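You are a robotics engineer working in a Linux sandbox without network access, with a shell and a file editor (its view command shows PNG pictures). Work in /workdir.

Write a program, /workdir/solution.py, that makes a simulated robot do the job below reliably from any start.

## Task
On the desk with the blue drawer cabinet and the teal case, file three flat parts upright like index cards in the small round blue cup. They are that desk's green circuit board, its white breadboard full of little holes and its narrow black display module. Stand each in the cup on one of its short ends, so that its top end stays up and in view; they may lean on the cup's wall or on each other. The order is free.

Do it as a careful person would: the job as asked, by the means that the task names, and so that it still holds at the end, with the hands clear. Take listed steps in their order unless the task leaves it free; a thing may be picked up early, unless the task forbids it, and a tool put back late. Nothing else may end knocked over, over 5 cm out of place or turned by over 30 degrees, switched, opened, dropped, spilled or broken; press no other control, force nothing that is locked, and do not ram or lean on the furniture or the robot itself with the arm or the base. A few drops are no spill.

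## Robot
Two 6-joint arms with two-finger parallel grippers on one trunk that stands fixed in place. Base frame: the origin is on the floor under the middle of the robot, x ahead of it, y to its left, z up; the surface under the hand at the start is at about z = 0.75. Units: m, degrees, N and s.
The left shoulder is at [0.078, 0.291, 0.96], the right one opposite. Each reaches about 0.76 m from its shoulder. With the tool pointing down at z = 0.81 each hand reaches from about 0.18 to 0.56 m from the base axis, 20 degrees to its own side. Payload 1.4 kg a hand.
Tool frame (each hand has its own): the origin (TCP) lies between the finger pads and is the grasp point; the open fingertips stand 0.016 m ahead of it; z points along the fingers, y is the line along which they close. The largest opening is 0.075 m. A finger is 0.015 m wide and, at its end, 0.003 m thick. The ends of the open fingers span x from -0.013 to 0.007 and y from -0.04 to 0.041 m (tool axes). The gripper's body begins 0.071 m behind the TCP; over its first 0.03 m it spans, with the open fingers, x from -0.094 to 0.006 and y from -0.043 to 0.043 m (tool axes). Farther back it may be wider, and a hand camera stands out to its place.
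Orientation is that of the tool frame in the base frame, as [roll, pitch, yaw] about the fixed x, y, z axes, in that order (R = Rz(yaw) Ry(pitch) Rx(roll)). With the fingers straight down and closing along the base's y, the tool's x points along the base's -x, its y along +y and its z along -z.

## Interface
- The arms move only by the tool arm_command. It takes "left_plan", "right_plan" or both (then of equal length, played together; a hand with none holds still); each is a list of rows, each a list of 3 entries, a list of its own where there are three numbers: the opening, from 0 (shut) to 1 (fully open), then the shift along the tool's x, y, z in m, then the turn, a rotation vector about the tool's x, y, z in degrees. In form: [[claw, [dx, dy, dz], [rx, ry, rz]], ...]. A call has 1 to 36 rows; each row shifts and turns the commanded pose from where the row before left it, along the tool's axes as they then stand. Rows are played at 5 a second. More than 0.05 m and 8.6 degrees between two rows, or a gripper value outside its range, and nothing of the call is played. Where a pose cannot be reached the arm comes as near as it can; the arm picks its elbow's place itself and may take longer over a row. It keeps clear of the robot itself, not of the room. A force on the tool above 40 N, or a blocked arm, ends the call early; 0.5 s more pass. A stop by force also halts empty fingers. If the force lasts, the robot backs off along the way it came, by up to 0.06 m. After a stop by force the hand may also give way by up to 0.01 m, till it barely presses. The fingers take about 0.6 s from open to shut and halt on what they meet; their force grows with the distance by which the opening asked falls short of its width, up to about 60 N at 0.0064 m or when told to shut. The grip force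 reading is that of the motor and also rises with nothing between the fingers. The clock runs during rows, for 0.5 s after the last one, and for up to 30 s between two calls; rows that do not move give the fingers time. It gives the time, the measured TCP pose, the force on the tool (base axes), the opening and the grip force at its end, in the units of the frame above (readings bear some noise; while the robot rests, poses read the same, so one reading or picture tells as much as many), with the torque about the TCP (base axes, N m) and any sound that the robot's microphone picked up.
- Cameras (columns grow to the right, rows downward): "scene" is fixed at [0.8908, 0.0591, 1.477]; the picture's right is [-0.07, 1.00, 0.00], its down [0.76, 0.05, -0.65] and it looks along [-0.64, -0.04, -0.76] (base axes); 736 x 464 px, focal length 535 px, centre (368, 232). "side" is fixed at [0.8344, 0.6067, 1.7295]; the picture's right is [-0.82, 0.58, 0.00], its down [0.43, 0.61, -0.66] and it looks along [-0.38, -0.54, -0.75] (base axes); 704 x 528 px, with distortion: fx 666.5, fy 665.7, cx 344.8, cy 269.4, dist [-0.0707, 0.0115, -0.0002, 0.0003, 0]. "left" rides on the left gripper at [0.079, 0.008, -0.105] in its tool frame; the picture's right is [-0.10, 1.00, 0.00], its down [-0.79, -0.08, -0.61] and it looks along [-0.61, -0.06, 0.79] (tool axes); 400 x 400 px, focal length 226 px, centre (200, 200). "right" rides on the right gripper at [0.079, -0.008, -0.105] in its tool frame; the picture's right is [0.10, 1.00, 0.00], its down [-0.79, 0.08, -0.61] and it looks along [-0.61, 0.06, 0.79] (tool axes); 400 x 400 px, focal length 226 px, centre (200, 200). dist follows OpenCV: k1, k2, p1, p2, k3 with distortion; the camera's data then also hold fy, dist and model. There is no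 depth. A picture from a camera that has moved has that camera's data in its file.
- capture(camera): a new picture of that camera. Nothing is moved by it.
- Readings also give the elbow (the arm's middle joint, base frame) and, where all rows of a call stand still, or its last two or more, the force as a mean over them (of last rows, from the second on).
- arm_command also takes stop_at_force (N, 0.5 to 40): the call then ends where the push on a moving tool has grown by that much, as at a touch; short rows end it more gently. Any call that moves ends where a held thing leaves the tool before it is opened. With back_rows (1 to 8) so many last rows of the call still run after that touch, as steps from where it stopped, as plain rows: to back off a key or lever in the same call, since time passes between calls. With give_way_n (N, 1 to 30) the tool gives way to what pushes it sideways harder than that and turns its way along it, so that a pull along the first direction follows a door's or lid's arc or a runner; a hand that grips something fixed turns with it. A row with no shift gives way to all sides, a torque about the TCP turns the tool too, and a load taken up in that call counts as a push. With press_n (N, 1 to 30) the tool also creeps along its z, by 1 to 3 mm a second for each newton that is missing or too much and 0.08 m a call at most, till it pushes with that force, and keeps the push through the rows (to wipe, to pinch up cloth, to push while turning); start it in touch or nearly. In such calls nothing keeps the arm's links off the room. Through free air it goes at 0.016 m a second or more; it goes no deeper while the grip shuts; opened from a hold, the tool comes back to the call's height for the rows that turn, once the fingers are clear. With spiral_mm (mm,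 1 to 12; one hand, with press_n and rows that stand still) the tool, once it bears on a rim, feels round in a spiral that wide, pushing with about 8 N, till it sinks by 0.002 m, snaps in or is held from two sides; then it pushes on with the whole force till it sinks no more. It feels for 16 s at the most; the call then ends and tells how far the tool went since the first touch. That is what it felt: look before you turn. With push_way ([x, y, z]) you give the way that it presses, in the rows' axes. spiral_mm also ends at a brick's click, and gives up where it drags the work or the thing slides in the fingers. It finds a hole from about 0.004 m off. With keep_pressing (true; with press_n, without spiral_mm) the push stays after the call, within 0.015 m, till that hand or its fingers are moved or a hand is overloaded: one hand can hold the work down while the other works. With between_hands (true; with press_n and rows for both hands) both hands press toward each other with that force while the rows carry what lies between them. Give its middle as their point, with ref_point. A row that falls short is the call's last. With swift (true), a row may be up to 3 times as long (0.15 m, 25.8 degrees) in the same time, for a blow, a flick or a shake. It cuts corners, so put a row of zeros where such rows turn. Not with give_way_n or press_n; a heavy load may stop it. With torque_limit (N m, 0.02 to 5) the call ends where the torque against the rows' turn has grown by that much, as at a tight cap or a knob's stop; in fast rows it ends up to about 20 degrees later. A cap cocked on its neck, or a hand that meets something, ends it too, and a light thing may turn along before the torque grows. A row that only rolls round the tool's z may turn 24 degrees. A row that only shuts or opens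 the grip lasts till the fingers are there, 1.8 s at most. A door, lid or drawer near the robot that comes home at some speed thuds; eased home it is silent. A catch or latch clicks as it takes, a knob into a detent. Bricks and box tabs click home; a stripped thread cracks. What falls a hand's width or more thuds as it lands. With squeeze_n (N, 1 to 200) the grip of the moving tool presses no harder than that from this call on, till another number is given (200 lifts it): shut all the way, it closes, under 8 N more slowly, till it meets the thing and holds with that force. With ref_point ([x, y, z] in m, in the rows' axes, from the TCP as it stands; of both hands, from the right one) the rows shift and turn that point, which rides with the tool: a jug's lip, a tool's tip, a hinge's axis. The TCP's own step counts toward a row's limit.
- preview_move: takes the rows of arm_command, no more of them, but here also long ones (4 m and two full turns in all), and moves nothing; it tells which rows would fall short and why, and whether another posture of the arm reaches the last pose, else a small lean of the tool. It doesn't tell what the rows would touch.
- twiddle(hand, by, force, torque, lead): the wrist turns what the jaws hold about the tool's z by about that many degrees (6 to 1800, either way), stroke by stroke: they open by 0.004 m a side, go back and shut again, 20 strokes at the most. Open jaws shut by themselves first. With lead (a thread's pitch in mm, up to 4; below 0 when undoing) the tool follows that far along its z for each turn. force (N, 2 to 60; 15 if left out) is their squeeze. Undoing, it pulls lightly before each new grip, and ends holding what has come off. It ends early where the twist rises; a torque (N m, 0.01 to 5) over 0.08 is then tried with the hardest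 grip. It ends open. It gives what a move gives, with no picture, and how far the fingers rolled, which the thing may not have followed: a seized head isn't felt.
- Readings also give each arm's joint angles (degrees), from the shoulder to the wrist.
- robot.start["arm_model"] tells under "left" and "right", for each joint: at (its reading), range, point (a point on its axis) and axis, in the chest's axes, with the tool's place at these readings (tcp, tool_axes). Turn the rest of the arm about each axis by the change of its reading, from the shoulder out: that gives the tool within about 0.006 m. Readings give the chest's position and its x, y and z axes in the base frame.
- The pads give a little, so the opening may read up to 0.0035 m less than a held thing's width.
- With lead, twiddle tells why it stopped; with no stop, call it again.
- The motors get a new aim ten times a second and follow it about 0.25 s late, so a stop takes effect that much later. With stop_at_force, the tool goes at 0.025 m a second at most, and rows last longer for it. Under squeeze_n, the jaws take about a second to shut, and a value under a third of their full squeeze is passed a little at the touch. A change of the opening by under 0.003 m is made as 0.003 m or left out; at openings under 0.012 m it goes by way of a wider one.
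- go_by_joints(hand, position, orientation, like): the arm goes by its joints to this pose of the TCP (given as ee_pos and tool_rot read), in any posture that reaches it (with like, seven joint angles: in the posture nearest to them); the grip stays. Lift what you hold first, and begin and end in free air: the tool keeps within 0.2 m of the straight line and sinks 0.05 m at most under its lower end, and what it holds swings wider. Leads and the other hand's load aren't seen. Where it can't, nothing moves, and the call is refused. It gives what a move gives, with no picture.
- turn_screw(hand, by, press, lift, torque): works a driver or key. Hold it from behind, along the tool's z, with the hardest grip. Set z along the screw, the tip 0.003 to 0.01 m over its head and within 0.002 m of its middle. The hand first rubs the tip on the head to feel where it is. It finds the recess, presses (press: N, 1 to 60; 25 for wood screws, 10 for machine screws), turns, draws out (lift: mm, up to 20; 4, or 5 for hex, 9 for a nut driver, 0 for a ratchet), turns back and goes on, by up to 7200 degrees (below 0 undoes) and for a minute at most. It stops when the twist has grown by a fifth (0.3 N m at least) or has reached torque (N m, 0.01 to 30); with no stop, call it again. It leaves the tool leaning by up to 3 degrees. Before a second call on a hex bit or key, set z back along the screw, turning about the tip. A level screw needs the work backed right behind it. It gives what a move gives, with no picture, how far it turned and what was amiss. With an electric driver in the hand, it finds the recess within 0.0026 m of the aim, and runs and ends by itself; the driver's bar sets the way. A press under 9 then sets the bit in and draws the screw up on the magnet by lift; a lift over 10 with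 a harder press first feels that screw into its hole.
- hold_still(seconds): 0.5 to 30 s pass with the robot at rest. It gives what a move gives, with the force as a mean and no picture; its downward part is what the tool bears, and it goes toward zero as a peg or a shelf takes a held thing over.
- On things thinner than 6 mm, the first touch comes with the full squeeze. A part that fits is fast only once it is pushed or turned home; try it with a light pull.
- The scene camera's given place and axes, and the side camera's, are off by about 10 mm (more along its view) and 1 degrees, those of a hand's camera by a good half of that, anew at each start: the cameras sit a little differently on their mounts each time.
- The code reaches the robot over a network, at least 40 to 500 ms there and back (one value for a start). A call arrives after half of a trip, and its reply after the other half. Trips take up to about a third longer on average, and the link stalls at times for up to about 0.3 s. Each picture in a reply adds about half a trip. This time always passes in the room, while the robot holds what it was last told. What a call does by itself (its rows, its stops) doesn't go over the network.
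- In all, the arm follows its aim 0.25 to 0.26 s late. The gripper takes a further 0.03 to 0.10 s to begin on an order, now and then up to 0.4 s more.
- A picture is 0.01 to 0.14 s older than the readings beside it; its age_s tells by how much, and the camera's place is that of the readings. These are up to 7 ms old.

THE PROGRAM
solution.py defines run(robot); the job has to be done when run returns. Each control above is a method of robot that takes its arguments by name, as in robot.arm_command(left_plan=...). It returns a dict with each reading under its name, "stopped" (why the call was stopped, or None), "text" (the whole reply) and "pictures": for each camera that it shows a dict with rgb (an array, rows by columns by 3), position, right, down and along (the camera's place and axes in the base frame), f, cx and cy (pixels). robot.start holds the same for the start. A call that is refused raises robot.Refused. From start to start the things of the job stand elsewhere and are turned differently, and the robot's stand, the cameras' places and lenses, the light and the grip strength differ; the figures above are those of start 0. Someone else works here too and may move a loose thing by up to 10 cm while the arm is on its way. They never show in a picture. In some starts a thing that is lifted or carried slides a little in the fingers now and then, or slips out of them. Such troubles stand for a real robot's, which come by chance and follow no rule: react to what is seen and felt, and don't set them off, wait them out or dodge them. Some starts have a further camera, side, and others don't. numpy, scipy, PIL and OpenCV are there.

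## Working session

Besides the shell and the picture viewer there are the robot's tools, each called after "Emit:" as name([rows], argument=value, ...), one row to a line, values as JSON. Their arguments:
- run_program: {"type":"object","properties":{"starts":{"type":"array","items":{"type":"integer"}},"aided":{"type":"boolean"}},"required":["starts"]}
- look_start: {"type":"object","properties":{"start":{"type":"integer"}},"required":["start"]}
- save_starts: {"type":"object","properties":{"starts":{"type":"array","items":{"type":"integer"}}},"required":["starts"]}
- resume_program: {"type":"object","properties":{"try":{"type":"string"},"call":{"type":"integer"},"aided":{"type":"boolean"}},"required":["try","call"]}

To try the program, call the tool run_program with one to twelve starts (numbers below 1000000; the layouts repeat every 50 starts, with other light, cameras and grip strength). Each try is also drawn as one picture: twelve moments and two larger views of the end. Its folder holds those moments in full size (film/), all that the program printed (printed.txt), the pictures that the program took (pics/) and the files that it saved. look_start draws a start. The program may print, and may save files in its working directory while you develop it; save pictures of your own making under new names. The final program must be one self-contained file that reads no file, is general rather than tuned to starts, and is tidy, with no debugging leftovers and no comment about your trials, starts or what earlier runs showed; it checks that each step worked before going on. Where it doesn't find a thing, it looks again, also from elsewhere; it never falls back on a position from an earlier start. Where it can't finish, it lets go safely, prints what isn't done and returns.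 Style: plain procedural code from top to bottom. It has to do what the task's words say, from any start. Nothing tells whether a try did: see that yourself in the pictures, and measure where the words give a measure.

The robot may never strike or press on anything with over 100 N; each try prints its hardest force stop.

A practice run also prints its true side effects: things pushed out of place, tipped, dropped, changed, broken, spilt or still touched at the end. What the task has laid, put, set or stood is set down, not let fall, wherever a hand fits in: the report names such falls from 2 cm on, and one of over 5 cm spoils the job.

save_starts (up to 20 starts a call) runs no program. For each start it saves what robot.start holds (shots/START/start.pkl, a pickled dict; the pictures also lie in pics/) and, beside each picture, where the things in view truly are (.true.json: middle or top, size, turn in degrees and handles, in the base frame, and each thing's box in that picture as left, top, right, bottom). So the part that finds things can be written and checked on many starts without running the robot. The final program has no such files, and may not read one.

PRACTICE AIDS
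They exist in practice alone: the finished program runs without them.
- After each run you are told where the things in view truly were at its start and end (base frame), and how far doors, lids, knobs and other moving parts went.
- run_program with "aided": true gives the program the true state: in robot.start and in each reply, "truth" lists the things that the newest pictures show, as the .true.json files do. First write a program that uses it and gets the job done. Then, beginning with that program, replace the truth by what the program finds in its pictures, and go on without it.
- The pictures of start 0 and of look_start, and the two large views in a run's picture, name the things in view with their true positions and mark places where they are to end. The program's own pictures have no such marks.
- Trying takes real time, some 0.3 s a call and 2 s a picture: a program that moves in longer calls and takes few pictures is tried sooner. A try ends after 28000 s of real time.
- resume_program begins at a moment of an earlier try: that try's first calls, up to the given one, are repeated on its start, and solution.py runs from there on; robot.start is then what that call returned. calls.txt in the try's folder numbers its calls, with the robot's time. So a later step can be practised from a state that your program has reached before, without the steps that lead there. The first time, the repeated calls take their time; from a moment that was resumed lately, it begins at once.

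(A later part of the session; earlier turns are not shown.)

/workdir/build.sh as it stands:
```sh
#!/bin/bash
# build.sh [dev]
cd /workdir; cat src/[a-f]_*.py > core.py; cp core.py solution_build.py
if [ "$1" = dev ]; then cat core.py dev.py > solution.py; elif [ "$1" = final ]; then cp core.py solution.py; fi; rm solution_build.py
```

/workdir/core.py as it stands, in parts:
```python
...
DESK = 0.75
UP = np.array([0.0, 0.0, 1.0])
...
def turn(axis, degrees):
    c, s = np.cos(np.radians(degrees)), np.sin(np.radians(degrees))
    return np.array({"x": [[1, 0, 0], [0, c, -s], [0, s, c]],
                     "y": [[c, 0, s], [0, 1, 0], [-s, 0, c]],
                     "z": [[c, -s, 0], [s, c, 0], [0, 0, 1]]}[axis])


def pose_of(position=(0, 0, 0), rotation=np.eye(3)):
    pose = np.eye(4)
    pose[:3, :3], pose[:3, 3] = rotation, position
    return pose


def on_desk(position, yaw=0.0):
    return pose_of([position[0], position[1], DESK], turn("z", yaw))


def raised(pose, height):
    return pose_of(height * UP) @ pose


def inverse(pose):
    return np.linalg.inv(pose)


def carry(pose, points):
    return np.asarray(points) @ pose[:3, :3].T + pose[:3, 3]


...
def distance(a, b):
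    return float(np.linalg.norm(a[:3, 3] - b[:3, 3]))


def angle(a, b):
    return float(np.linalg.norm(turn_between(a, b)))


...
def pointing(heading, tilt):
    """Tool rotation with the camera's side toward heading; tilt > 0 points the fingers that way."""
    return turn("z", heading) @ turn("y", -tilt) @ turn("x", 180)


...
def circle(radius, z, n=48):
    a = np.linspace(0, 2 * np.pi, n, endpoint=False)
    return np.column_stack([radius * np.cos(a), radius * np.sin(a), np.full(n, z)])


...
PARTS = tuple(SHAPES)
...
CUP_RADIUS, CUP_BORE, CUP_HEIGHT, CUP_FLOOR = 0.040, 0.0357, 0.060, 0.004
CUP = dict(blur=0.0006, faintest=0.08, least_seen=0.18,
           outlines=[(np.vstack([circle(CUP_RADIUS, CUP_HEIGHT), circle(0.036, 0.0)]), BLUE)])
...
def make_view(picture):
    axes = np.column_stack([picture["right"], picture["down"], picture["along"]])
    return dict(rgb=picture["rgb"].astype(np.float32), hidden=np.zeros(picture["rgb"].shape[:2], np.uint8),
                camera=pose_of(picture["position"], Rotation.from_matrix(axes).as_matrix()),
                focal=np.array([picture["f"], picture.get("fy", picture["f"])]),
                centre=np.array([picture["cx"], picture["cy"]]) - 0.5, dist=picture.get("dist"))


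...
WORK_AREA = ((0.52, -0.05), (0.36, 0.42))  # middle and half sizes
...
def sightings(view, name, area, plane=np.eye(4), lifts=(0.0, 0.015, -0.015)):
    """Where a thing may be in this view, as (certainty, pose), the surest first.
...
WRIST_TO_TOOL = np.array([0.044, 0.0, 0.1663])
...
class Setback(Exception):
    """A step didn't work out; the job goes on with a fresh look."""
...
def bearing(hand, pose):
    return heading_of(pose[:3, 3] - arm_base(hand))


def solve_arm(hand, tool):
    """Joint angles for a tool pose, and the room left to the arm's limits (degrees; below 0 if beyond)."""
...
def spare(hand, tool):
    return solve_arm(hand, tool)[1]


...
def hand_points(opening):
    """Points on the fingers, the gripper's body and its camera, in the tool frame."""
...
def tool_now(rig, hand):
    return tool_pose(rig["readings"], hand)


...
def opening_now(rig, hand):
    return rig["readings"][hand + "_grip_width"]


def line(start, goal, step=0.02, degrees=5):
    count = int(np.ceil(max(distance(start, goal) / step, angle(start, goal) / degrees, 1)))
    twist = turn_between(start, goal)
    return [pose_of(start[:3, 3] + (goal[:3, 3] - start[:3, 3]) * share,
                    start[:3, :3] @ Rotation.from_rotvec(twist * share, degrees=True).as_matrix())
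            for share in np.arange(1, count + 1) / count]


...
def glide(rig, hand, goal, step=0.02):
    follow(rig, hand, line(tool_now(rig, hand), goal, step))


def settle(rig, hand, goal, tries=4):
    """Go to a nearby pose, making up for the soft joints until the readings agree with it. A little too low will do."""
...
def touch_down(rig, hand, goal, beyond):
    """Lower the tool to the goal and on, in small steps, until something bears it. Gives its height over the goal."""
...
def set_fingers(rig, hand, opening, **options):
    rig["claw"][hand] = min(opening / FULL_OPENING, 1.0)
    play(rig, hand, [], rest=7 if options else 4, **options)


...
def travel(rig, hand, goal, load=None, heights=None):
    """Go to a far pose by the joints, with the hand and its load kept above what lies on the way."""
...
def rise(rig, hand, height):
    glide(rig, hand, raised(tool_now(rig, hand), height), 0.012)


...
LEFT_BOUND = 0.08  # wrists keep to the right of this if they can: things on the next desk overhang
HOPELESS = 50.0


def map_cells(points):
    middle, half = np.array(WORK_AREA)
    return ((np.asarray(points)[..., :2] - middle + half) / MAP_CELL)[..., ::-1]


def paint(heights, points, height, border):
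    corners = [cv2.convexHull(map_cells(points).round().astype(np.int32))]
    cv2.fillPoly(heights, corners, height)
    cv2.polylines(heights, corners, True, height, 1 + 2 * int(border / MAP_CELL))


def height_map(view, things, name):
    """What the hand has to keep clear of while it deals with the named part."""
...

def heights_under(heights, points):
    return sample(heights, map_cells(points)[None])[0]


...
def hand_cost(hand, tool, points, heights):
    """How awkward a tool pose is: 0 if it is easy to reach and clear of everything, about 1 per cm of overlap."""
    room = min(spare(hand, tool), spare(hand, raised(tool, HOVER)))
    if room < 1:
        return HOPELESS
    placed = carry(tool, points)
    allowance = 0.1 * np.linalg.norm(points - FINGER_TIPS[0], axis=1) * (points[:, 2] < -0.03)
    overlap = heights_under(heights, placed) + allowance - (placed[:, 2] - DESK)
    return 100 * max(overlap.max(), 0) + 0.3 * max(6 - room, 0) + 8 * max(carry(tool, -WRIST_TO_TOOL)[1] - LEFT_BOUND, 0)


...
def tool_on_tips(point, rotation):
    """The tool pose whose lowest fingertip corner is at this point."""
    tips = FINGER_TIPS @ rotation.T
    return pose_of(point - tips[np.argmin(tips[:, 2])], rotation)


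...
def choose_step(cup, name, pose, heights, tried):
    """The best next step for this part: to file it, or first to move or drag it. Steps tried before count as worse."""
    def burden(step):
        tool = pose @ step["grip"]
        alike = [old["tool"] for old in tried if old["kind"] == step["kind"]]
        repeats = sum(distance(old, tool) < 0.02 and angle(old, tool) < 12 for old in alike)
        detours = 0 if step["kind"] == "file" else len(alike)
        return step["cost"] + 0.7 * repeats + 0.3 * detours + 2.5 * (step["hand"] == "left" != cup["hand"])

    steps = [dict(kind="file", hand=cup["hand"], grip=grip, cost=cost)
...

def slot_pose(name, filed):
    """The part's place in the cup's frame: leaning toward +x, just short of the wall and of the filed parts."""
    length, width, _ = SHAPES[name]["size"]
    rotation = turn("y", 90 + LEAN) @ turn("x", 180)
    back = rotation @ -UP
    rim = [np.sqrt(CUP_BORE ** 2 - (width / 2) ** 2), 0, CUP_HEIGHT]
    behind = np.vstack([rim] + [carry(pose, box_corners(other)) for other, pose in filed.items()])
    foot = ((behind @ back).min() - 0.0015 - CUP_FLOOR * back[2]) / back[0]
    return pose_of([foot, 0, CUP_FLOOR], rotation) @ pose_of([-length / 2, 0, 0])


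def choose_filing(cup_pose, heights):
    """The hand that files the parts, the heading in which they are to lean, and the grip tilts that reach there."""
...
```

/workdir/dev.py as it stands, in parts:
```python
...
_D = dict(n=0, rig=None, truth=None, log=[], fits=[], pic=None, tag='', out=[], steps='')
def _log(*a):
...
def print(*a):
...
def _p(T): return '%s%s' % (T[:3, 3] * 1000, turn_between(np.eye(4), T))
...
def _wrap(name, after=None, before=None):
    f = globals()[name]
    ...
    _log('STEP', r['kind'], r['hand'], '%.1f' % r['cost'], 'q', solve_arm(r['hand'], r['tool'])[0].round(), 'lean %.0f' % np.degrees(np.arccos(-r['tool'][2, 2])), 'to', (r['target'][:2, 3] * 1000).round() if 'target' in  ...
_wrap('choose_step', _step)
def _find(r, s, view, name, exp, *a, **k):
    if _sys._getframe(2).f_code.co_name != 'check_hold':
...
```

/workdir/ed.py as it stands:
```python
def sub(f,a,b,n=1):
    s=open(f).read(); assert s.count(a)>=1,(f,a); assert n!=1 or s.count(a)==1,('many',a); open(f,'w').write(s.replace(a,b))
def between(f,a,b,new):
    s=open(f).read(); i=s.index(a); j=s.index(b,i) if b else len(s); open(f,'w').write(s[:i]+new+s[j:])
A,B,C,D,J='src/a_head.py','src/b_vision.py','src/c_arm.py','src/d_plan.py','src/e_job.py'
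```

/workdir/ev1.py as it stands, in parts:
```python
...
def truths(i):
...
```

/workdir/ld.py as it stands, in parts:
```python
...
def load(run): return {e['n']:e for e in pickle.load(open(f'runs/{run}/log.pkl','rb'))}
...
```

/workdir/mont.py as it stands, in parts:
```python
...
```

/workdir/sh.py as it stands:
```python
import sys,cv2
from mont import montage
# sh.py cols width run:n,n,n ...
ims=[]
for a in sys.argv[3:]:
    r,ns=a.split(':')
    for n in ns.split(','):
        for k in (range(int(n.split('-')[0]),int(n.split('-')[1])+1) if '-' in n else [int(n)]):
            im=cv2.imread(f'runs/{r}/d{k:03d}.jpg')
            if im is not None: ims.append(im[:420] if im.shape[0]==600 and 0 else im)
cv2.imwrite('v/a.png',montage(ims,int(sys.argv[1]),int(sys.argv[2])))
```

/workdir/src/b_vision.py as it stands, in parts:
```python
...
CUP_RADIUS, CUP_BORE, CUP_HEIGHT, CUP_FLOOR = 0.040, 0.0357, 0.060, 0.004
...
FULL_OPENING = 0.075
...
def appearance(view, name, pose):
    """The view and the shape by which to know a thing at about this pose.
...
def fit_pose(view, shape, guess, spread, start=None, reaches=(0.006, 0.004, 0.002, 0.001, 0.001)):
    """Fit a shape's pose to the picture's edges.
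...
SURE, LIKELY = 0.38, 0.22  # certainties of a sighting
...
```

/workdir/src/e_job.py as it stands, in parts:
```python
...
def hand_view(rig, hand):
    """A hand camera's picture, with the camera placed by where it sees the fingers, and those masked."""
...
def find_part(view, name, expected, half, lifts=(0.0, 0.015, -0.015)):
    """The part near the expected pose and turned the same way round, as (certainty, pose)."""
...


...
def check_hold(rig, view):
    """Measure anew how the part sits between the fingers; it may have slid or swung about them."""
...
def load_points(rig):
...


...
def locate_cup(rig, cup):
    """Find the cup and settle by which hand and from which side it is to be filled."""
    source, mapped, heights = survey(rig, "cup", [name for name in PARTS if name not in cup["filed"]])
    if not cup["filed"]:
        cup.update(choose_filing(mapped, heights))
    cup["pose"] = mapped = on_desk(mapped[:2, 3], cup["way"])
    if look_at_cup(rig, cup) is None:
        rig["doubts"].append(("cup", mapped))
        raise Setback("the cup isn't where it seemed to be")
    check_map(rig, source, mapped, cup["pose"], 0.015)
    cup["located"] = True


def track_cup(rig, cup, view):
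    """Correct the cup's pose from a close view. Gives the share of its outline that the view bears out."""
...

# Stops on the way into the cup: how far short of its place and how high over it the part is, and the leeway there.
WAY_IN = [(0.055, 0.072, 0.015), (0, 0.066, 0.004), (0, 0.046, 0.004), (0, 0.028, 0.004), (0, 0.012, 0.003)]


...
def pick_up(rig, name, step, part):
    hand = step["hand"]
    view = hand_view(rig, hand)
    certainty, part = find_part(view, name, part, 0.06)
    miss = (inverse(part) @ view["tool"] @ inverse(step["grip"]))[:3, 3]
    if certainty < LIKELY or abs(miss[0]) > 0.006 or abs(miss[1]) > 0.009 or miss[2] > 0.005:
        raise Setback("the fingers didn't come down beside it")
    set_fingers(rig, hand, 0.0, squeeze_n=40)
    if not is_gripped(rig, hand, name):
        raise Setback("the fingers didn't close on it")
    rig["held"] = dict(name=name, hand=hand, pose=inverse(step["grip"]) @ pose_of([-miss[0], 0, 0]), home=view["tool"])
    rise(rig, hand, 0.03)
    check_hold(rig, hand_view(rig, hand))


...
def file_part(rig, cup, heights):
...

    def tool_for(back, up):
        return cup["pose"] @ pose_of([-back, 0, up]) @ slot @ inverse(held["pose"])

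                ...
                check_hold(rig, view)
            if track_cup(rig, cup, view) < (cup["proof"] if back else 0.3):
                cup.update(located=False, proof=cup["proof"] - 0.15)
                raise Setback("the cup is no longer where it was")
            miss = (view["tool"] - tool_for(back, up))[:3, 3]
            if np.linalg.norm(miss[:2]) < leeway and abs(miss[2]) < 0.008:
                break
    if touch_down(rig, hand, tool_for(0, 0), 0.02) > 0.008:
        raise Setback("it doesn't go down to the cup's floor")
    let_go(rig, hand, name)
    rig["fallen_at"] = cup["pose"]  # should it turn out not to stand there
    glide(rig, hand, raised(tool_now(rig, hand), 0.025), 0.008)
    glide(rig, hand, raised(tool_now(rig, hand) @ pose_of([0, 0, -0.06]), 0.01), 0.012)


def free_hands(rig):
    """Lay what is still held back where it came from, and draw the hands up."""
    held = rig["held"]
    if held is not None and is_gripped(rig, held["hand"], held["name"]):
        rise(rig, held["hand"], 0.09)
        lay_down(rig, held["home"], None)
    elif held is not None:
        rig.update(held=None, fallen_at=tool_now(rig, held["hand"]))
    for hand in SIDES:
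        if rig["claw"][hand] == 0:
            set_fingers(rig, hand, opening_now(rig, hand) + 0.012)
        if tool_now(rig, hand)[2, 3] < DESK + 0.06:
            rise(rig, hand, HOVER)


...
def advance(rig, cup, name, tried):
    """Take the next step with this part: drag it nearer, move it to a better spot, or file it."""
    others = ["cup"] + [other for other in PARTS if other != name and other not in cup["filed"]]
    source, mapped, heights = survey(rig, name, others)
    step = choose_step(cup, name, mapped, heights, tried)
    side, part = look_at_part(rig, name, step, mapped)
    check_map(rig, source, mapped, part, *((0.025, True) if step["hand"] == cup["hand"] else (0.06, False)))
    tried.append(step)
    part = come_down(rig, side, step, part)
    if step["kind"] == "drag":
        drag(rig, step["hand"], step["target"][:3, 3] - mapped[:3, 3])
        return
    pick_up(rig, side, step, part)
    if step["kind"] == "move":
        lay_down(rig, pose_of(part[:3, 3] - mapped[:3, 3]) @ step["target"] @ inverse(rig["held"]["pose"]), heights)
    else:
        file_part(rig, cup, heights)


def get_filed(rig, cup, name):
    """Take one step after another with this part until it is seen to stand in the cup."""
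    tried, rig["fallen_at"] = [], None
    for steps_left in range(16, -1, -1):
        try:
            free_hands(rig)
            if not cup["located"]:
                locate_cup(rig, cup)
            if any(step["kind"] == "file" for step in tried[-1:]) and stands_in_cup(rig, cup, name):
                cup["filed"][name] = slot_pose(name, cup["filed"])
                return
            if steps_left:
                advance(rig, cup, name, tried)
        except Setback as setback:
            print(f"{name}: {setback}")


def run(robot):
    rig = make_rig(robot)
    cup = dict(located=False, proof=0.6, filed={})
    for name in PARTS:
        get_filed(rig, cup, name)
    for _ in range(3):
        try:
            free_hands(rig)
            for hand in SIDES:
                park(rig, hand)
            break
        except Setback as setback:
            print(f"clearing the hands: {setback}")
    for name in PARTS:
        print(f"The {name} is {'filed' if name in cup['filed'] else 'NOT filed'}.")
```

```bash
cd /workdir; cp -r src src_014; cat > p3.py <<'E'
from ed import *
# body keep-out, strain on repeats
sub(D,'''HOPELESS = 50.0
''','''BEAM = (0.165, 0.925)  # the hand keeps ahead of or above the beam that bears the arms
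HOPELESS = 50.0
''')
sub(D,'''    overlap = heights_under(heights, placed) + allowance - (placed[:, 2] - DESK)
    return 100 * max(overlap.max(), 0) + 0.3 * max(6 - room, 0) + 8 * max(carry(tool, -WRIST_TO_TOOL)[1] - LEFT_BOUND, 0)
''','''    overlap = max((heights_under(heights, placed) + allowance - (placed[:, 2] - DESK)).max(),
                  (BEAM - placed[:, ::2]).min(1).max(), 0)
    return 100 * overlap + 0.3 * max(6 - room, 0) + 8 * max(carry(tool, -WRIST_TO_TOOL)[1] - LEFT_BOUND, 0)
''')
sub(D,'''        detours = 0 if step["kind"] == "file" else len(alike)
        return step["cost"] + 0.7 * repeats + 0.3 * detours + 2.5 * (step["hand"] == "left" != cup["hand"])
''','''        strain = 0.7 + 0.15 * max(12 - spare(step["hand"], tool), 0)
        detours = 0 if step["kind"] == "file" else len(alike)
        return step["cost"] + strain * repeats + 0.3 * detours + 2.5 * (step["hand"] == "left" != cup["hand"])
''')
sub(D,'''def slot_pose(name, filed):''','''def wall_grip(side, lean):
    """The tool pose, in the cup's frame, that pinches its wall on one side, where no filed part comes."""
    along_wall = pose_of(rotation=turn("z", 15 * side))
    return along_wall @ tool_on_tips([lean / 5000, 0.038 * side, CUP_HEIGHT - 0.018], pointing(180, -lean))


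def places_aside(cup_pose, step):
    """Places for the cup, as (cost, pose); the cheap ones are out of the way of this step."""
    hand = carry(step["tool"], hand_points(0.03))[:, :2]
    places = [pose_of(point) @ cup_pose for radius in (0.1, 0.13, 0.16, 0.19) for point in circle(radius, 0, 24)]
    return [(60 * max(0.1 - np.linalg.norm(hand - place[:2, 3], axis=1).min(), 0) + 5 * distance(place, cup_pose), place)
            for place in places]


def choose_cup_move(cup, places, heights):
    """The best grip on the cup, and the best of the places to carry it to."""
    options, pose = [], on_desk(cup["pose"][:2, 3], cup["way"])
    points, base = hand_points(0.03), np.vstack([circle(radius, 0) for radius in (0.01, 0.03, 0.05)])
    for grip in [wall_grip(side, lean) for side in (1, -1) for lean in (0, 15, 28, 38, 46)]:
        grip_cost = hand_cost(cup["hand"], pose @ grip, points, heights) + 0.01 * angle(grip, wall_grip(1, 0))
        for cost, place in places if grip_cost < HOPELESS else []:
            under = [heights_under(heights, carry(on_way, base)).mean() for on_way in line(pose, place, 0.03)]
            cost += 2000 * under[-1] + 500 * max(under) + hand_cost(cup["hand"], place @ grip, points, heights)
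            options.append((grip_cost + cost, grip, place))
    cost, grip, place = min(options, key=lambda option: option[0], default=(HOPELESS, None, None))
    if cost >= HOPELESS:
        raise Setback("the cup can't be moved")
    return grip, place


def slot_pose(name, filed):''')
# job
sub(J,'''    """Find the cup and settle by which hand and from which side it is to be filled."""''','''    """Find the cup and settle by which hand and from which side it is to be filled. Gives the map around it."""''')
sub(J,'''    if not cup["filed"]:
        cup.update(''','''    if not cup["filed"] and cup["home"] is None:
        cup.update(''')
sub(J,'''    cup["located"] = True
''','''    cup["located"] = True
    return heights
''')
sub(J,'''# Stops on the way into the cup: how far short of its place and how high over it the part is, and the leeway there.
WAY_IN = [(0.055, 0.072, 0.015), (0, 0.066, 0.004), (0, 0.046, 0.004), (0, 0.028, 0.004), (0, 0.012, 0.003)]
''','''BEFORE_CUP = np.array([-0.055, 0.0, 0.072])  # where a part stops short of the cup, from its place in it
WAY_IN = [(0.066, 0.004), (0.046, 0.004), (0.028, 0.004), (0.012, 0.003)]  # heights over that place, with their leeway
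''')
sub(J,'''    certainty, part = find_part(view, name, part, 0.06)
    miss = (inverse(part) @ view["tool"] @ inverse(step["grip"]))[:3, 3]
    if certainty < LIKELY or abs''','''    part, support = fit_pose(*appearance(view, name, part), part, (0.004, 0.004, 0.003, 2, 2, 4))
    miss = (inverse(part) @ view["tool"] @ inverse(step["grip"]))[:3, 3]
    if support < 0.45 or abs''')
between(J,'''    def tool_for(back, up):''','''        raise Setback("it doesn't go down''','''    def tool_for(offset):
        return cup["pose"] @ pose_of(offset) @ slot @ inverse(held["pose"])

    travel(rig, hand, tool_for(BEFORE_CUP), load_points(rig), heights)
    for aside in (0.0, 0.035, -0.035):
        settle(rig, hand, tool_for(BEFORE_CUP + [0, aside, 0]), tries=2)
        view = hand_view(rig, hand)
        check_hold(rig, view)
        if track_cup(rig, cup, view) > cup["proof"]:
            break
    else:
        cup.update(located=False, proof=cup["proof"] - 0.15)
        raise Setback("the cup is no longer where it was")
    for height, leeway in WAY_IN:
        for _ in range(3):
            settle(rig, hand, tool_for(height * UP))
            view = hand_view(rig, hand)
            if height > CUP_HEIGHT:
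                check_hold(rig, view)
            if track_cup(rig, cup, view) < min(cup["proof"], 0.3):
                cup.update(located=False, proof=cup["proof"] - 0.15)
                raise Setback("the cup is no longer where it was")
            miss = (view["tool"] - tool_for(height * UP))[:3, 3]
            if np.linalg.norm(miss[:2]) < leeway and abs(miss[2]) < 0.008:
                break
    if touch_down(rig, hand, tool_for(0 * UP), 0.02) > 0.008:
''')
sub(J,'''def free_hands(rig):''','''def move_cup(rig, cup, places):
    """Pinch the cup's wall and carry it, just off the desk, to the best of these places."""
    hand, heights = cup["hand"], locate_cup(rig, cup)
    grip, place = choose_cup_move(cup, places, heights)
    rig["claw"][hand] = 0.03 / FULL_OPENING
    travel(rig, hand, raised(cup["pose"] @ grip, 0.06))
    for height in (0.06, 0.035, 0.03):
        settle(rig, hand, raised(cup["pose"] @ grip, height))
        if track_cup(rig, cup, hand_view(rig, hand)) < 0.45:
            raise Setback("the cup is no longer where it was")
    settle(rig, hand, cup["pose"] @ grip)
    cup["located"] = False
    set_fingers(rig, hand, 0.0, squeeze_n=40)
    if not 0.001 < opening_now(rig, hand) < 0.012:
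        raise Setback("the fingers didn't close on the cup's wall")
    goal = pose_of((place - cup["pose"])[:3, 3] * [1, 1, 0]) @ tool_now(rig, hand)
    rise(rig, hand, 0.022)
    glide(rig, hand, raised(goal, 0.022), 0.008)
    touch_down(rig, hand, goal, 0.03)
    set_fingers(rig, hand, 0.025)
    rise(rig, hand, 0.05)


def free_hands(rig):''')
sub(J,'''        if tool_now(rig, hand)[2, 3] < DESK + 0.06:''','''        if tool_now(rig, hand)[2, 3] < DESK + 0.075:''')
sub(J,'''    """Take the next step with this part: drag it nearer, move it to a better spot, or file it."""
''','''    """Take the next step with this part: drag it nearer, move it to a better spot, or file it.

    A cup that bars the way to the part is first set aside, and is put back before anything more is filed."""
''')
sub(J,'''    step = choose_step(cup, name, mapped, heights, tried)
''','''    if cup["home"] is not None:
        heights = np.maximum(heights, cup_print(cup["home"]))
    step = choose_step(cup, name, mapped, heights, tried)
    if cup["home"] is None and step["cost"] > 8:
        without_cup = choose_step(cup, name, mapped, heights * (heights < 0.05), tried)
        if without_cup["cost"] < step["cost"] - 6:
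            cup["home"] = on_desk(cup["pose"][:2, 3], cup["way"])
            move_cup(rig, cup, places_aside(cup["home"], without_cup))
            return
    if cup["home"] is not None and step["kind"] == "file":
        move_cup(rig, cup, [(0.0, cup["home"])])
        cup["home"] = None
        return
''')
sub(J,'''            if any(step["kind"] == "file" for step in tried[-1:]) and stands_in_cup''','''            if rig["fallen_at"] is not None and stands_in_cup''')
sub(J,'range(16, -1, -1)','range(20, -1, -1)')
sub(J,'cup = dict(located=False, proof=0.6, filed={})','cup = dict(located=False, proof=0.6, home=None, filed={})')
E
python3 p3.py; grep -n "def advance" -A32 src/e_job.py
```

```text
377:def advance(rig, cup, name, tried):
378-    """Take the next step with this part: drag it nearer, move it to a better spot, or file it.
379-
380-    A cup that bars the way to the part is first set aside, and is put back before anything more is filed."""
381-    others = ["cup"] + [other for other in PARTS if other != name and other not in cup["filed"]]
382-    source, mapped, heights = survey(rig, name, others)
383-    if cup["home"] is not None:
384-        heights = np.maximum(heights, cup_print(cup["home"]))
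385-    step = choose_step(cup, name, mapped, heights, tried)
386-    if cup["home"] is None and step["cost"] > 8:
387-        without_cup = choose_step(cup, name, mapped, heights * (heights < 0.05), tried)
388-        if without_cup["cost"] < step["cost"] - 6:
389-            cup["home"] = on_desk(cup["pose"][:2, 3], cup["way"])
390-            move_cup(rig, cup, places_aside(cup["home"], without_cup))
391-            return
392-    if cup["home"] is not None and step["kind"] == "file":
393-        move_cup(rig, cup, [(0.0, cup["home"])])
394-        cup["home"] = None
395-        return
396-    side, part = look_at_part(rig, name, step, mapped)
397-    check_map(rig, source, mapped, part, *((0.025, True) if step["hand"] == cup["hand"] else (0.06, False)))
398-    tried.append(step)
399-    part = come_down(rig, side, step, part)
400-    if step["kind"] == "drag":
401-        drag(rig, step["hand"], step["target"][:3, 3] - mapped[:3, 3])
402-        return
403-    pick_up(rig, side, step, part)
404-    if step["kind"] == "move":
405-        lay_down(rig, pose_of(part[:3, 3] - mapped[:3, 3]) @ step["target"] @ inverse(rig["held"]["pose"]), heights)
406-    else:
407-        file_part(rig, cup, heights)
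408-
409-
```

```bash
cd /workdir; cat > p4.py <<'E'
from ed import *
between(J,'''    if cup["home"] is not None:
        heights = np.maximum''','''    side, part = look_at_part''','''    cup_aside = cup["home"] is not None and np.linalg.norm((cup["pose"] - cup["home"])[:2, 3]) > 0.03
    if cup_aside:
        heights = reserving(heights, cup["home"])
    step = choose_step(cup, name, mapped, heights, tried)
    if cup_aside and step["kind"] == "file":
        move_cup(rig, cup, [(0.0, cup["home"])])
        return
    if not cup_aside and step["cost"] > 8:
        without_cup = choose_step(cup, name, mapped, heights * (heights < 0.05), tried)
        if without_cup["cost"] < step["cost"] - 6:
            cup["home"] = on_desk(cup["pose"][:2, 3], cup["way"])
            move_cup(rig, cup, places_aside(cup["home"], without_cup))
            return
''')
sub(D,'''def heights_under(heights, points):''','''def reserving(heights, cup_pose):
    """The map with the cup's place marked, so that no part is put there."""
    mark = np.zeros_like(heights)
    paint(mark, carry(cup_pose, circle(CUP_RADIUS, 0)), 0.008, 0.01)
    return np.maximum(heights, mark)


def heights_under(heights, points):''')
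sub('dev.py',"_wrap('choose_step', _step)","_wrap('choose_step', _step)\n_wrap('choose_cup_move', lambda r, s, cup, *a: (_D.update(steps=_D['steps'] + ' CUP'), _log('CUPMOVE', _p(r[0]), _p(r[1]), solve_arm(cup['hand'], cup['pose'] @ r[0]))))")
E
python3 p4.py; ./build.sh dev; cat > e8.py <<'E'
from core import *
import core,pickle,sys,time
from ev1 import truths
np.set_printoptions(precision=3,suppress=True,linewidth=170)
K={'breadboard':'breadboard','display module':'display','circuit board':'circuit board','cup':'cup'}
for i in (eval(sys.argv[1])):
    s=pickle.load(open(f'shots/{i}/start.pkl','rb')); v=make_view(s['pictures']['scene']); T=truths(i); t0=time.time()
    th={n:on_desk(T[k][0],T[k][1]) for n,k in K.items()}
    c=sightings(v,'cup',WORK_AREA)[0][1]; eye=v['camera'][:3,3]; c=eye+(c[:3,3]-eye)*(DESK-eye[2])/(c[2,3]-eye[2]); v['camera'][:2,3]+=th['cup'][:2,3]-c[:2]
    HC=height_map(v,th,'cup'); cup=choose_filing(th['cup'],HC); cup['pose']=on_desk(th['cup'][:2,3],cup['way'])
    for n in PARTS:
        H=height_map(v,th,n); st=choose_step(cup,n,th[n],H,[])
        if st['cost']>5:
            w=choose_step(cup,n,th[n],H*(H<0.05),[]); print(i,n,st['kind'],st['hand'],round(st['cost'],1),'without',w['kind'],w['hand'],round(w['cost'],1))
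            if w['cost']<st['cost']-3:
                g,p=choose_cup_move(cup,places_aside(cup['pose'],w),HC); print('   grip',g[:3,3],'lean',np.degrees(np.arccos(-g[2,2])),solve_arm(cup['hand'],cup['pose']@g),'place',p[:2,3],spare(cup['hand'],p@g),time.time()-t0)
                im=cv2.cvtColor(np.uint8(255-np.clip(HC*8000,0,255)),cv2.COLOR_GRAY2BGR)
                for P,col in ((carry(p,circle(.04,0)),(0,0,255)),(carry(cup['pose'],circle(.04,0)),(255,0,0)),(carry(w['tool'],hand_points(0)),(0,160,0)),(carry(cup['pose']@g,hand_points(0.03)),(255,0,255))):
                    for q in map_cells(P): cv2.circle(im,tuple(int(x) for x in q),1,col,-1)
                cv2.imwrite(f'v/cm{i}.png',cv2.resize(im,None,fx=2,fy=2))
        del th[n]
E
OMP_NUM_THREADS=1 python3 e8.py "1,6,20,29,32,33"
```

```text
1 display module drag left 9.1 without drag left 8.0
6 circuit board drag right 5.2 without drag right 4.7
20 display module drag right 23.7 without drag right 11.4
   grip [-0.008  0.037  0.058] lean 46.0 (array([27.862, 66.692, 50.046, 18.07 ,  9.7  ,  9.502]), np.float64(5.817021992247337)) place [ 0.507 -0.089] 58.68604542008554 0.9273817539215088
29 display module drag right 10.3 without drag right 9.8
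32 circuit board move right 5.6 without move right 5.6
33 circuit board move left 9.3 without move left 5.5
   grip [-0.007  0.037  0.059] lean 38.00000000000001 (array([39.564, 51.183, 75.735, 15.771,  7.794, 10.09 ]), np.float64(21.810377684991685)) place [0.42  0.022] 51.197210074521344 2.208871841430664
```

View /workdir/v/cm20.png

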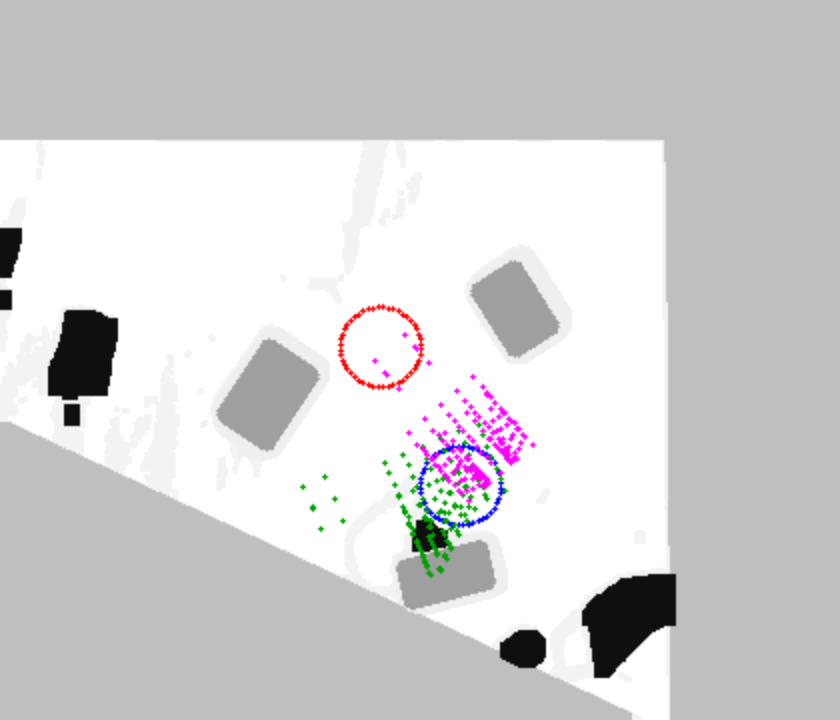

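```bash
cd /workdir; cat > p5.py <<'E'
from ed import *
between(D,'def places_aside(','def choose_cup_move','''def places_aside(cup, part):
    """Places for the cup, as (cost, pose); the cheap ones lie off the arm's way to the part."""
    lane = inverse(on_desk(part[:2, 3], bearing(cup["hand"], part)))
    places = [pose_of(point) @ cup["home"] for radius in (0.1, 0.13, 0.16, 0.19) for point in circle(radius, 0, 24)]
    return [(60 * max(0.17 - abs((lane @ place)[1, 3]), 0) + 5 * distance(place, cup["home"]), place) for place in places]


''')
sub(J,'places_aside(cup["home"], without_cup)','places_aside(cup, mapped)')
sub('e8.py',"places_aside(cup['pose'],w)","places_aside(dict(cup,home=cup['pose']),th[n])")
E
python3 p5.py; ./build.sh dev; OMP_NUM_THREADS=1 python3 e8.py "20,33"
```

```text
20 display module drag right 23.7 without drag right 11.4
   grip [-0.008  0.037  0.058] lean 46.0 (array([27.862, 66.692, 50.046, 18.07 ,  9.7  ,  9.502]), np.float64(5.817021992247337)) place [0.554 0.083] 13.9583202740781 1.033487319946289
33 circuit board move left 9.3 without move left 5.5
   grip [-0.007  0.037  0.059] lean 38.00000000000001 (array([39.564, 51.183, 75.735, 15.771,  7.794, 10.09 ]), np.float64(21.810377684991685)) place [0.43  0.098] 30.504830230305423 2.4176430702209473
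```

Emit:
run_program(starts=[20], aided=true)

```text
start 20: the program ran to its end; ended at 883 s after 429 calls; force stops 0; side effects: none; picture: runs/015_start20/film.png
truly, at the start (base frame, m): breadboard middle [0.554, -0.203, 0.754], turned 146.0 degrees; spare cup top [0.646, -0.009, 0.754], turned -8.0 degrees; controller board middle [0.468, 0.044, 0.755], turned 33.0 degrees; display module middle [0.734, -0.025, 0.755], turned -76.0 degrees; controller board middle [0.51, -0.384, 0.755], turned 170.0 degrees; screwdriver middle [0.456, -0.467, 0.761], turned 164.0 degrees; servo middle [0.448, -0.542, 0.764], turned 176.0 degrees; sorting cup middle [0.646, -0.009, 0.78], turned -8.0 degrees; quadcopter propeller middle [0.575, 0.325, 1.052], turned to 0.0 degrees (shut 0.0, open 360.0); wire reel middle [0.519, -0.565, 0.768], turned 166.0 degrees
truly, at the end (base frame, m): breadboard middle [0.66, 0.005, 0.796], turned 27.0 degrees; spare cup top [0.649, -0.002, 0.754], turned 9.0 degrees; controller board middle [0.649, 0.0, 0.789], turned -153.0 degrees; display module middle [0.668, 0.009, 0.794], turned 27.0 degrees; quadcopter propeller middle [0.575, 0.325, 1.052], turned to 0.0 degrees (shut 0.0, open 360.0)
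truly, parts that move: quadcopter propeller turns from 0 (shut) to 360 (open) degrees: 0 at the start, 0 to 0 on the way, 0 at the end
#16 display module: it is no longer where it was
#25 display module: it is out of reach
#91 t 882  d:d d:d CUP d:d d:d d:d d:d d:d d:f CUP d:f b:m b:f c:m c:f cpu 76 {'right': 0.78, 'left': 0.66}
```

```bash
cd /workdir; sed -n '1,/#52/p' runs/015_start20/log.txt | grep -v "fingers 0.01[12]" | cut -c1-135 | head -90; python3 sh.py 5 380 015_start20:6-8,11-13,16,19,20,42
```

```text
[ 12.7] survey #1 cup scene [652.  -4.] -1 
filing right [14, 10] 0
[ 23.4]    #2 cup [648.4  -5.9 754.3] axis [-1.  -0.5] sup 0.99 TRUE [0.646, -0.009, 0.78] yaw -8.0 tilt 0
[ 32.2] survey #3 display module scene [737. -23.] 104 TRUE [0.734, -0.025, 0.755] yaw -76.0 tilt 0
STEP drag right 21.5 q [ 14.  82.  45.  -3.   7. -86.] lean 56 to [ 717. -171.]
STEP drag right 12.5 q [ 14.  82.  45.  -3.   7. -86.] lean 56 to [598. -80.]
[ 32.2] survey #4 cup scene [648.  -6.] 0 
[ 47.7]    #5 cup [646.4  -4.  754.8] axis [-0.9 -0.8] sup 0.99 TRUE [0.646, -0.009, 0.78] yaw -8.0 tilt 0
CUPMOVE [-7.7 37.3 58.5][-17.5 133.1   7.4] [556.4  86.  750. ][ 0.   0.  26.5] (array([28.2, 65.7, 51.6, 16.3,  9.7,  9.2]), np.float6
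[ 55.9]    #6 track 1.00 [ 1.7 -0.2  0.1][ 0.1 -0.4 -0. ]  
[ 61.6]    #7 track 0.95 [-0.1 -2.3  0.1][ 0.4 -0.5  0. ]  
[ 67.1]    #8 track 0.97 [-0.1  0.1 -0.9][-0.   0.1  0. ]  
[ 72.4]    fingers 0.0048 moved [0.7 0.3 0.6]
[ 85.3]    touch off [1.  1.2 2.7] [-0.  -0.5 -0.1] F [-3.8, -3.8, 2.8]
[ 87.6]    fingers 0.0245 moved [0.7 0.4 0.9]
[101.0] survey #9 cup scene [561.  97.] -1 
[112.3]    #10 cup [562.6  95.7 755.1] axis [-1.8 -1.1] sup 0.99 TRUE [0.561, 0.09, 0.78] yaw 3.0 tilt 0
[121.5] survey #11 display module scene [736. -21.] 104 TRUE [0.734, -0.025, 0.755] yaw -76.0 tilt 0
STEP drag right 10.7 q [25. 80. 49. -5. -2. 89.] lean 56 to [ 645. -140.]
[136.0]    #12 find 0.59 [0.5 2.  0.8][ 4.6 -2.1  0.6] sup 0.99
[146.1]    #13 find 0.34 [-8.4  0.1  2.9][ 4.9 -1.2 -1.1] sup 0.72
[148.5]    #14 find 0.24 [ 0.6  0.5 -0.9][ 0.4 -1.1  0.7] sup 0.65
[154.7]    #15 find 0.22 [2.1 0.6 0.2][-0.1 -1.5  0.7] sup 0.64
[156.9]    #16 find 0.11 [-90.4  14.4   4.5][ 1.6  1.4 -5.3] sup 0.37
!! [156.9] #16 display module: it is no longer where it was
[175.3] survey #17 display module scene [734. -21.] 104 TRUE [0.734, -0.025, 0.755] yaw -76.0 tilt 0
STEP drag right 10.9 q [ 15.  81.  47.  -3.   7. -86.] lean 56 to [ 643. -140.]
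[190.0]    #18 find 0.53 [-4.6 -1.2  2.4][ 3.7 -0.7 -0.5] sup 0.99
[198.6]    #19 find 0.39 [4.3 0.7 2.3][ 2.7 -1.1  0.7] sup 0.83
[204.4]    #20 find 0.41 [-0.8  1.4  1.4][-0.1  0.   0.1] sup 0.82
[206.3]    #21 find 0.38 [-1.8 -0.3  0.3][-0.   0.  -0.2] sup 0.78
[210.8]    #22 find 0.37 [ 0.6 -0.1 -1.8][-0.1 -0.1  0.1] sup 0.78
[217.1]    touch off [1.9 1.  4.4] [-0.9  0.2  0.3] F [5.7, 0.1, 1.3]
[242.7] survey #23 display module scene [736. -26.] 104 TRUE [0.734, -0.025, 0.755] yaw -76.0 tilt 0
STEP drag right 11.0 q [27. 84. 40.  0. -4. 87.] lean 56 to [ 644. -144.]
[257.4]    #24 find 0.55 [5.  1.3 1. ][ 4.6 -1.6  0.4] sup 0.97
[268.1]    #25 find 0.37 [-1.2  0.2  1.3][ 4.8  0.  -1.9] sup 0.84
!! [268.1] #25 display module: it is out of reach
[286.9] survey #26 display module scene [734. -21.] 104 TRUE [0.734, -0.025, 0.755] yaw -76.0 tilt 0
STEP drag right 11.3 q [ 17.  84.  40.  -0.   4. -87.] lean 56 to [ 643. -140.]
[301.8]    #27 find 0.56 [-5.2 -1.7  2.4][ 3.9 -0.3 -0.8] sup 1.00
[312.3]    #28 find 0.35 [0.9 1.5 3.3][ 2.9 -0.7  0.1] sup 0.80
[316.1]    #29 find 0.37 [ 1.9  2.1 -0.5][ 0.6  0.5 -0.5] sup 0.82
[321.5]    touch off [ 3.6 -0.4  4.2] [-1.1 -0.2  0.3] F [8.1, 2.3, -1.3]
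[346.6] survey #30 display module scene [ 646. -143.] 103 TRUE [0.644, -0.142, 0.755] yaw -76.0 tilt 0
STEP drag right 4.1 q [20. 66. 56. 33. -2. 85.] lean 25 to [ 531. -112.]
[360.9]    #31 find 0.80 [4.2 0.6 0.5][-0.  -0.4  0.2] sup 1.00
[366.1]    #32 find 0.76 [1.9 0.7 0.3][-0.2  1.1 -0.5] sup 1.00
[369.5]    #33 find 0.62 [-0.3  0.3  1.1][-0.6  0.2 -0.1] sup 1.00
[374.6]    touch off [3.3 1.2 3.7] [1.1 0.  0.2] F [4.6, 2.1, 3.9]
[395.2] survey #34 display module scene [ 532. -109.] 105 TRUE [0.53, -0.111, 0.755] yaw -75.0 tilt 0
STEP file right 0.4 q [  9.  69.  50.  63.  14. -84.] lean 14 to 
[395.2] survey #35 cup scene [562.  95.] -1 
[410.4]    #36 cup [563.1  96.1 754.6] axis [-1.4 -1.6] sup 0.97 TRUE [0.561, 0.09, 0.78] yaw 3.0 tilt 0
CUPMOVE [-7.7 37.3 58.5][-17.5 133.1   7.4] [648.4  -5.9 750. ][ 0.   0.  26.5] (array([41.5, 61. , 61.6,  9.2,  0.2, -0.2]), np.float6
[420.4]    #37 track 0.91 [-0.8  1.4  0.2][ 0.1  0.6 -0. ]  
[426.1]    #38 track 1.00 [ 0.3 -3.9  1. ][-0.2 -0.7 -0. ]  
[431.6]    #39 track 0.99 [ 0.2  0.3 -0.6][-0.  -0.1 -0. ]  
[440.6]    fingers 0.0048 moved [-0.2  0.5  0.8]
[452.3]    touch off [ 2.4 -0.3 -2. ] [ 0.2 -0.7  0.1] F [-4.5, -0.7, 2.2]
[454.5]    fingers 0.0248 moved [-0.2  0.7  0.7]
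[468.6] survey #40 cup scene [651.   3.] 0 
[479.7]    #41 cup [650.2   2.8 754.1] axis [-1.2 -0.7] sup 0.99 TRUE [0.649, -0.002, 0.78] yaw 9.0 tilt 0
[488.5] survey #42 display module scene [ 532. -108.] 105 TRUE [0.53, -0.111, 0.755] yaw -75.0 tilt 0
STEP file right 0.5 q [  9.  69.  50.  63.  14. -84.] lean 14 to 
[503.5]    #43 find 0.90 [-3.7  1.2 -1.8][ 0.1  0.7 -0.2] sup 1.00
[511.9]    #44 find 0.90 [3.2 1.4 2.7][0.3 0.1 0.3] sup 1.00
[517.7]    #45 find 0.89 [-2.5 -0.2  0.5][ 0.2  0.1 -0.2] sup 1.00
[523.3]    #46 find 0.87 [-0.   0.7 -1. ][0.2 0.  0. ] sup 1.00
[528.2]    touch off [0.8 0.3 0.6] [-0.3  0.  -0. ] F [-0.7, 0.2, 2.7]
[531.8]    fingers 0.0354 moved [ 0.1  0.4 -0.2]
[533.4]    #48 hold change [ 0.5  0.5 -0.6][0.8 0.2 1.2] sup 1.00 w 0.0354 tip [-24.6   0.    2.7]
[544.8]    #49 hold change [-0.1  0.  -0.3][ 0.6  0.7 -0.1] sup 1.00 w 0.0354 tip [-24.5   0.    2.8]
[544.8]    #49 track 0.97 [ 1.5 -2.2 -0.1][ 0.2 -0.1  0. ] lean 15.6 true 15
[548.7]    #50 hold change [-0.1 -0.1 -0.6][-0.2  0.8 -0. ] sup 0.90 w 0.0354 tip [-24.4   0.    3. ]
[548.7]    #50 track 1.00 [-1.2  0.5  0.5][ 0. -0. -0.] lean 15.4 true 16
[552.1]    #51 track 0.97 [0.4 2.7 0.4][ 0.2 -0.  -0. ] lean 16.0 true 17
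[554.0]    #52 track 0.95 [0.2 0.3 0.1][-0.  -0.2  0. ] lean 16.5 true 17
```

View /workdir/v/a.png

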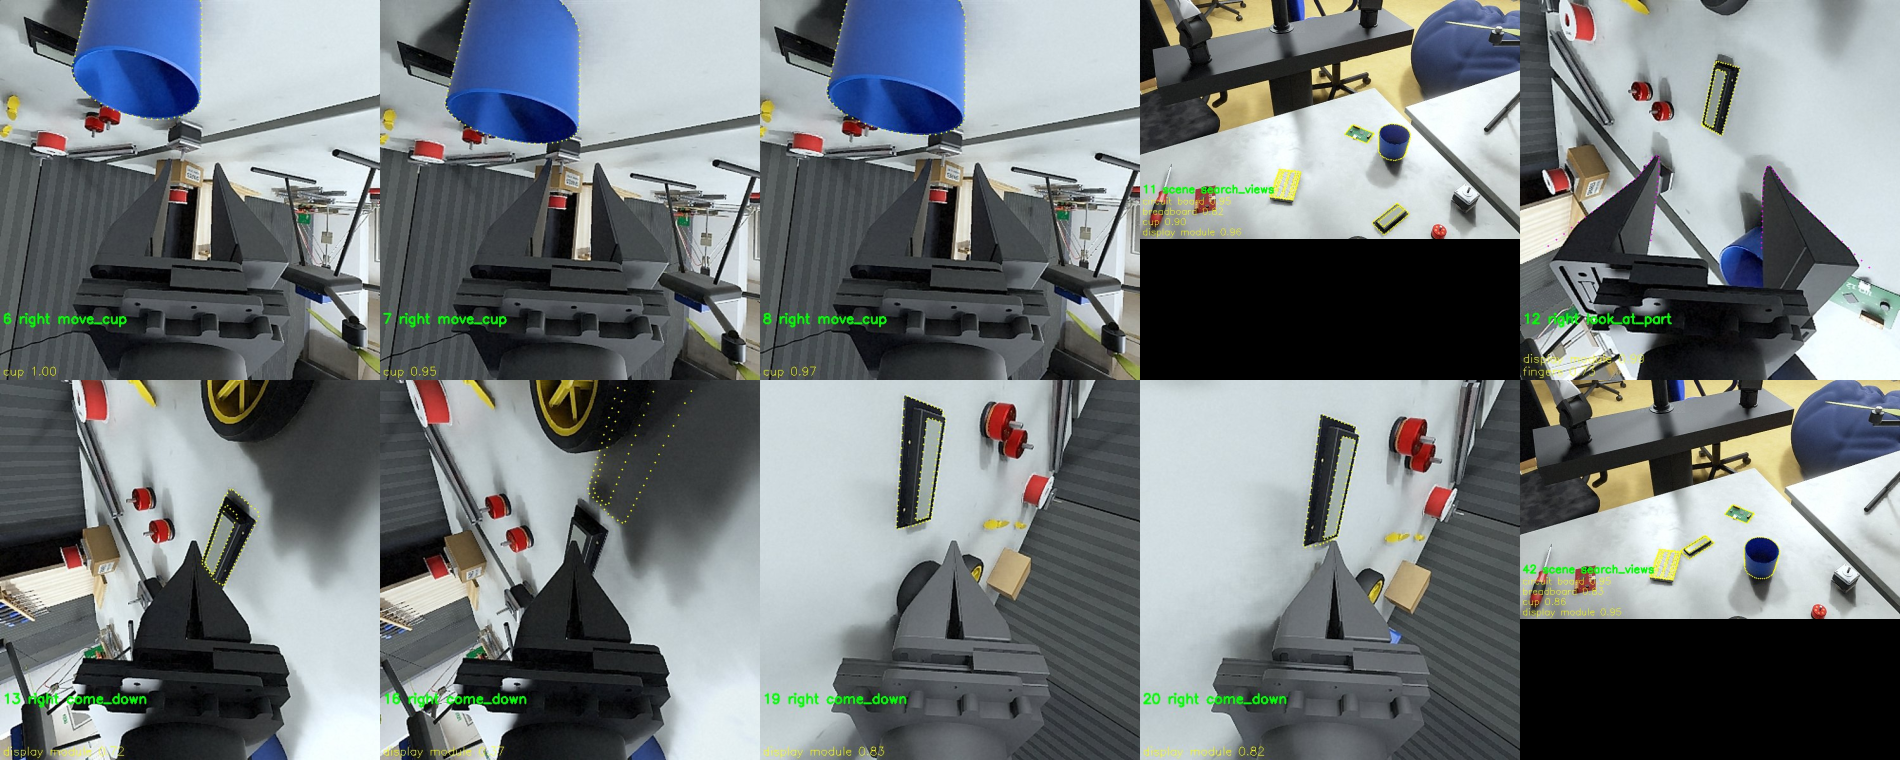

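```bash
cd /workdir; sed -i 's|lean / 5000|lean / 12000|' src/d_plan.py; ./build.sh dev
```

```text
(no output)
```

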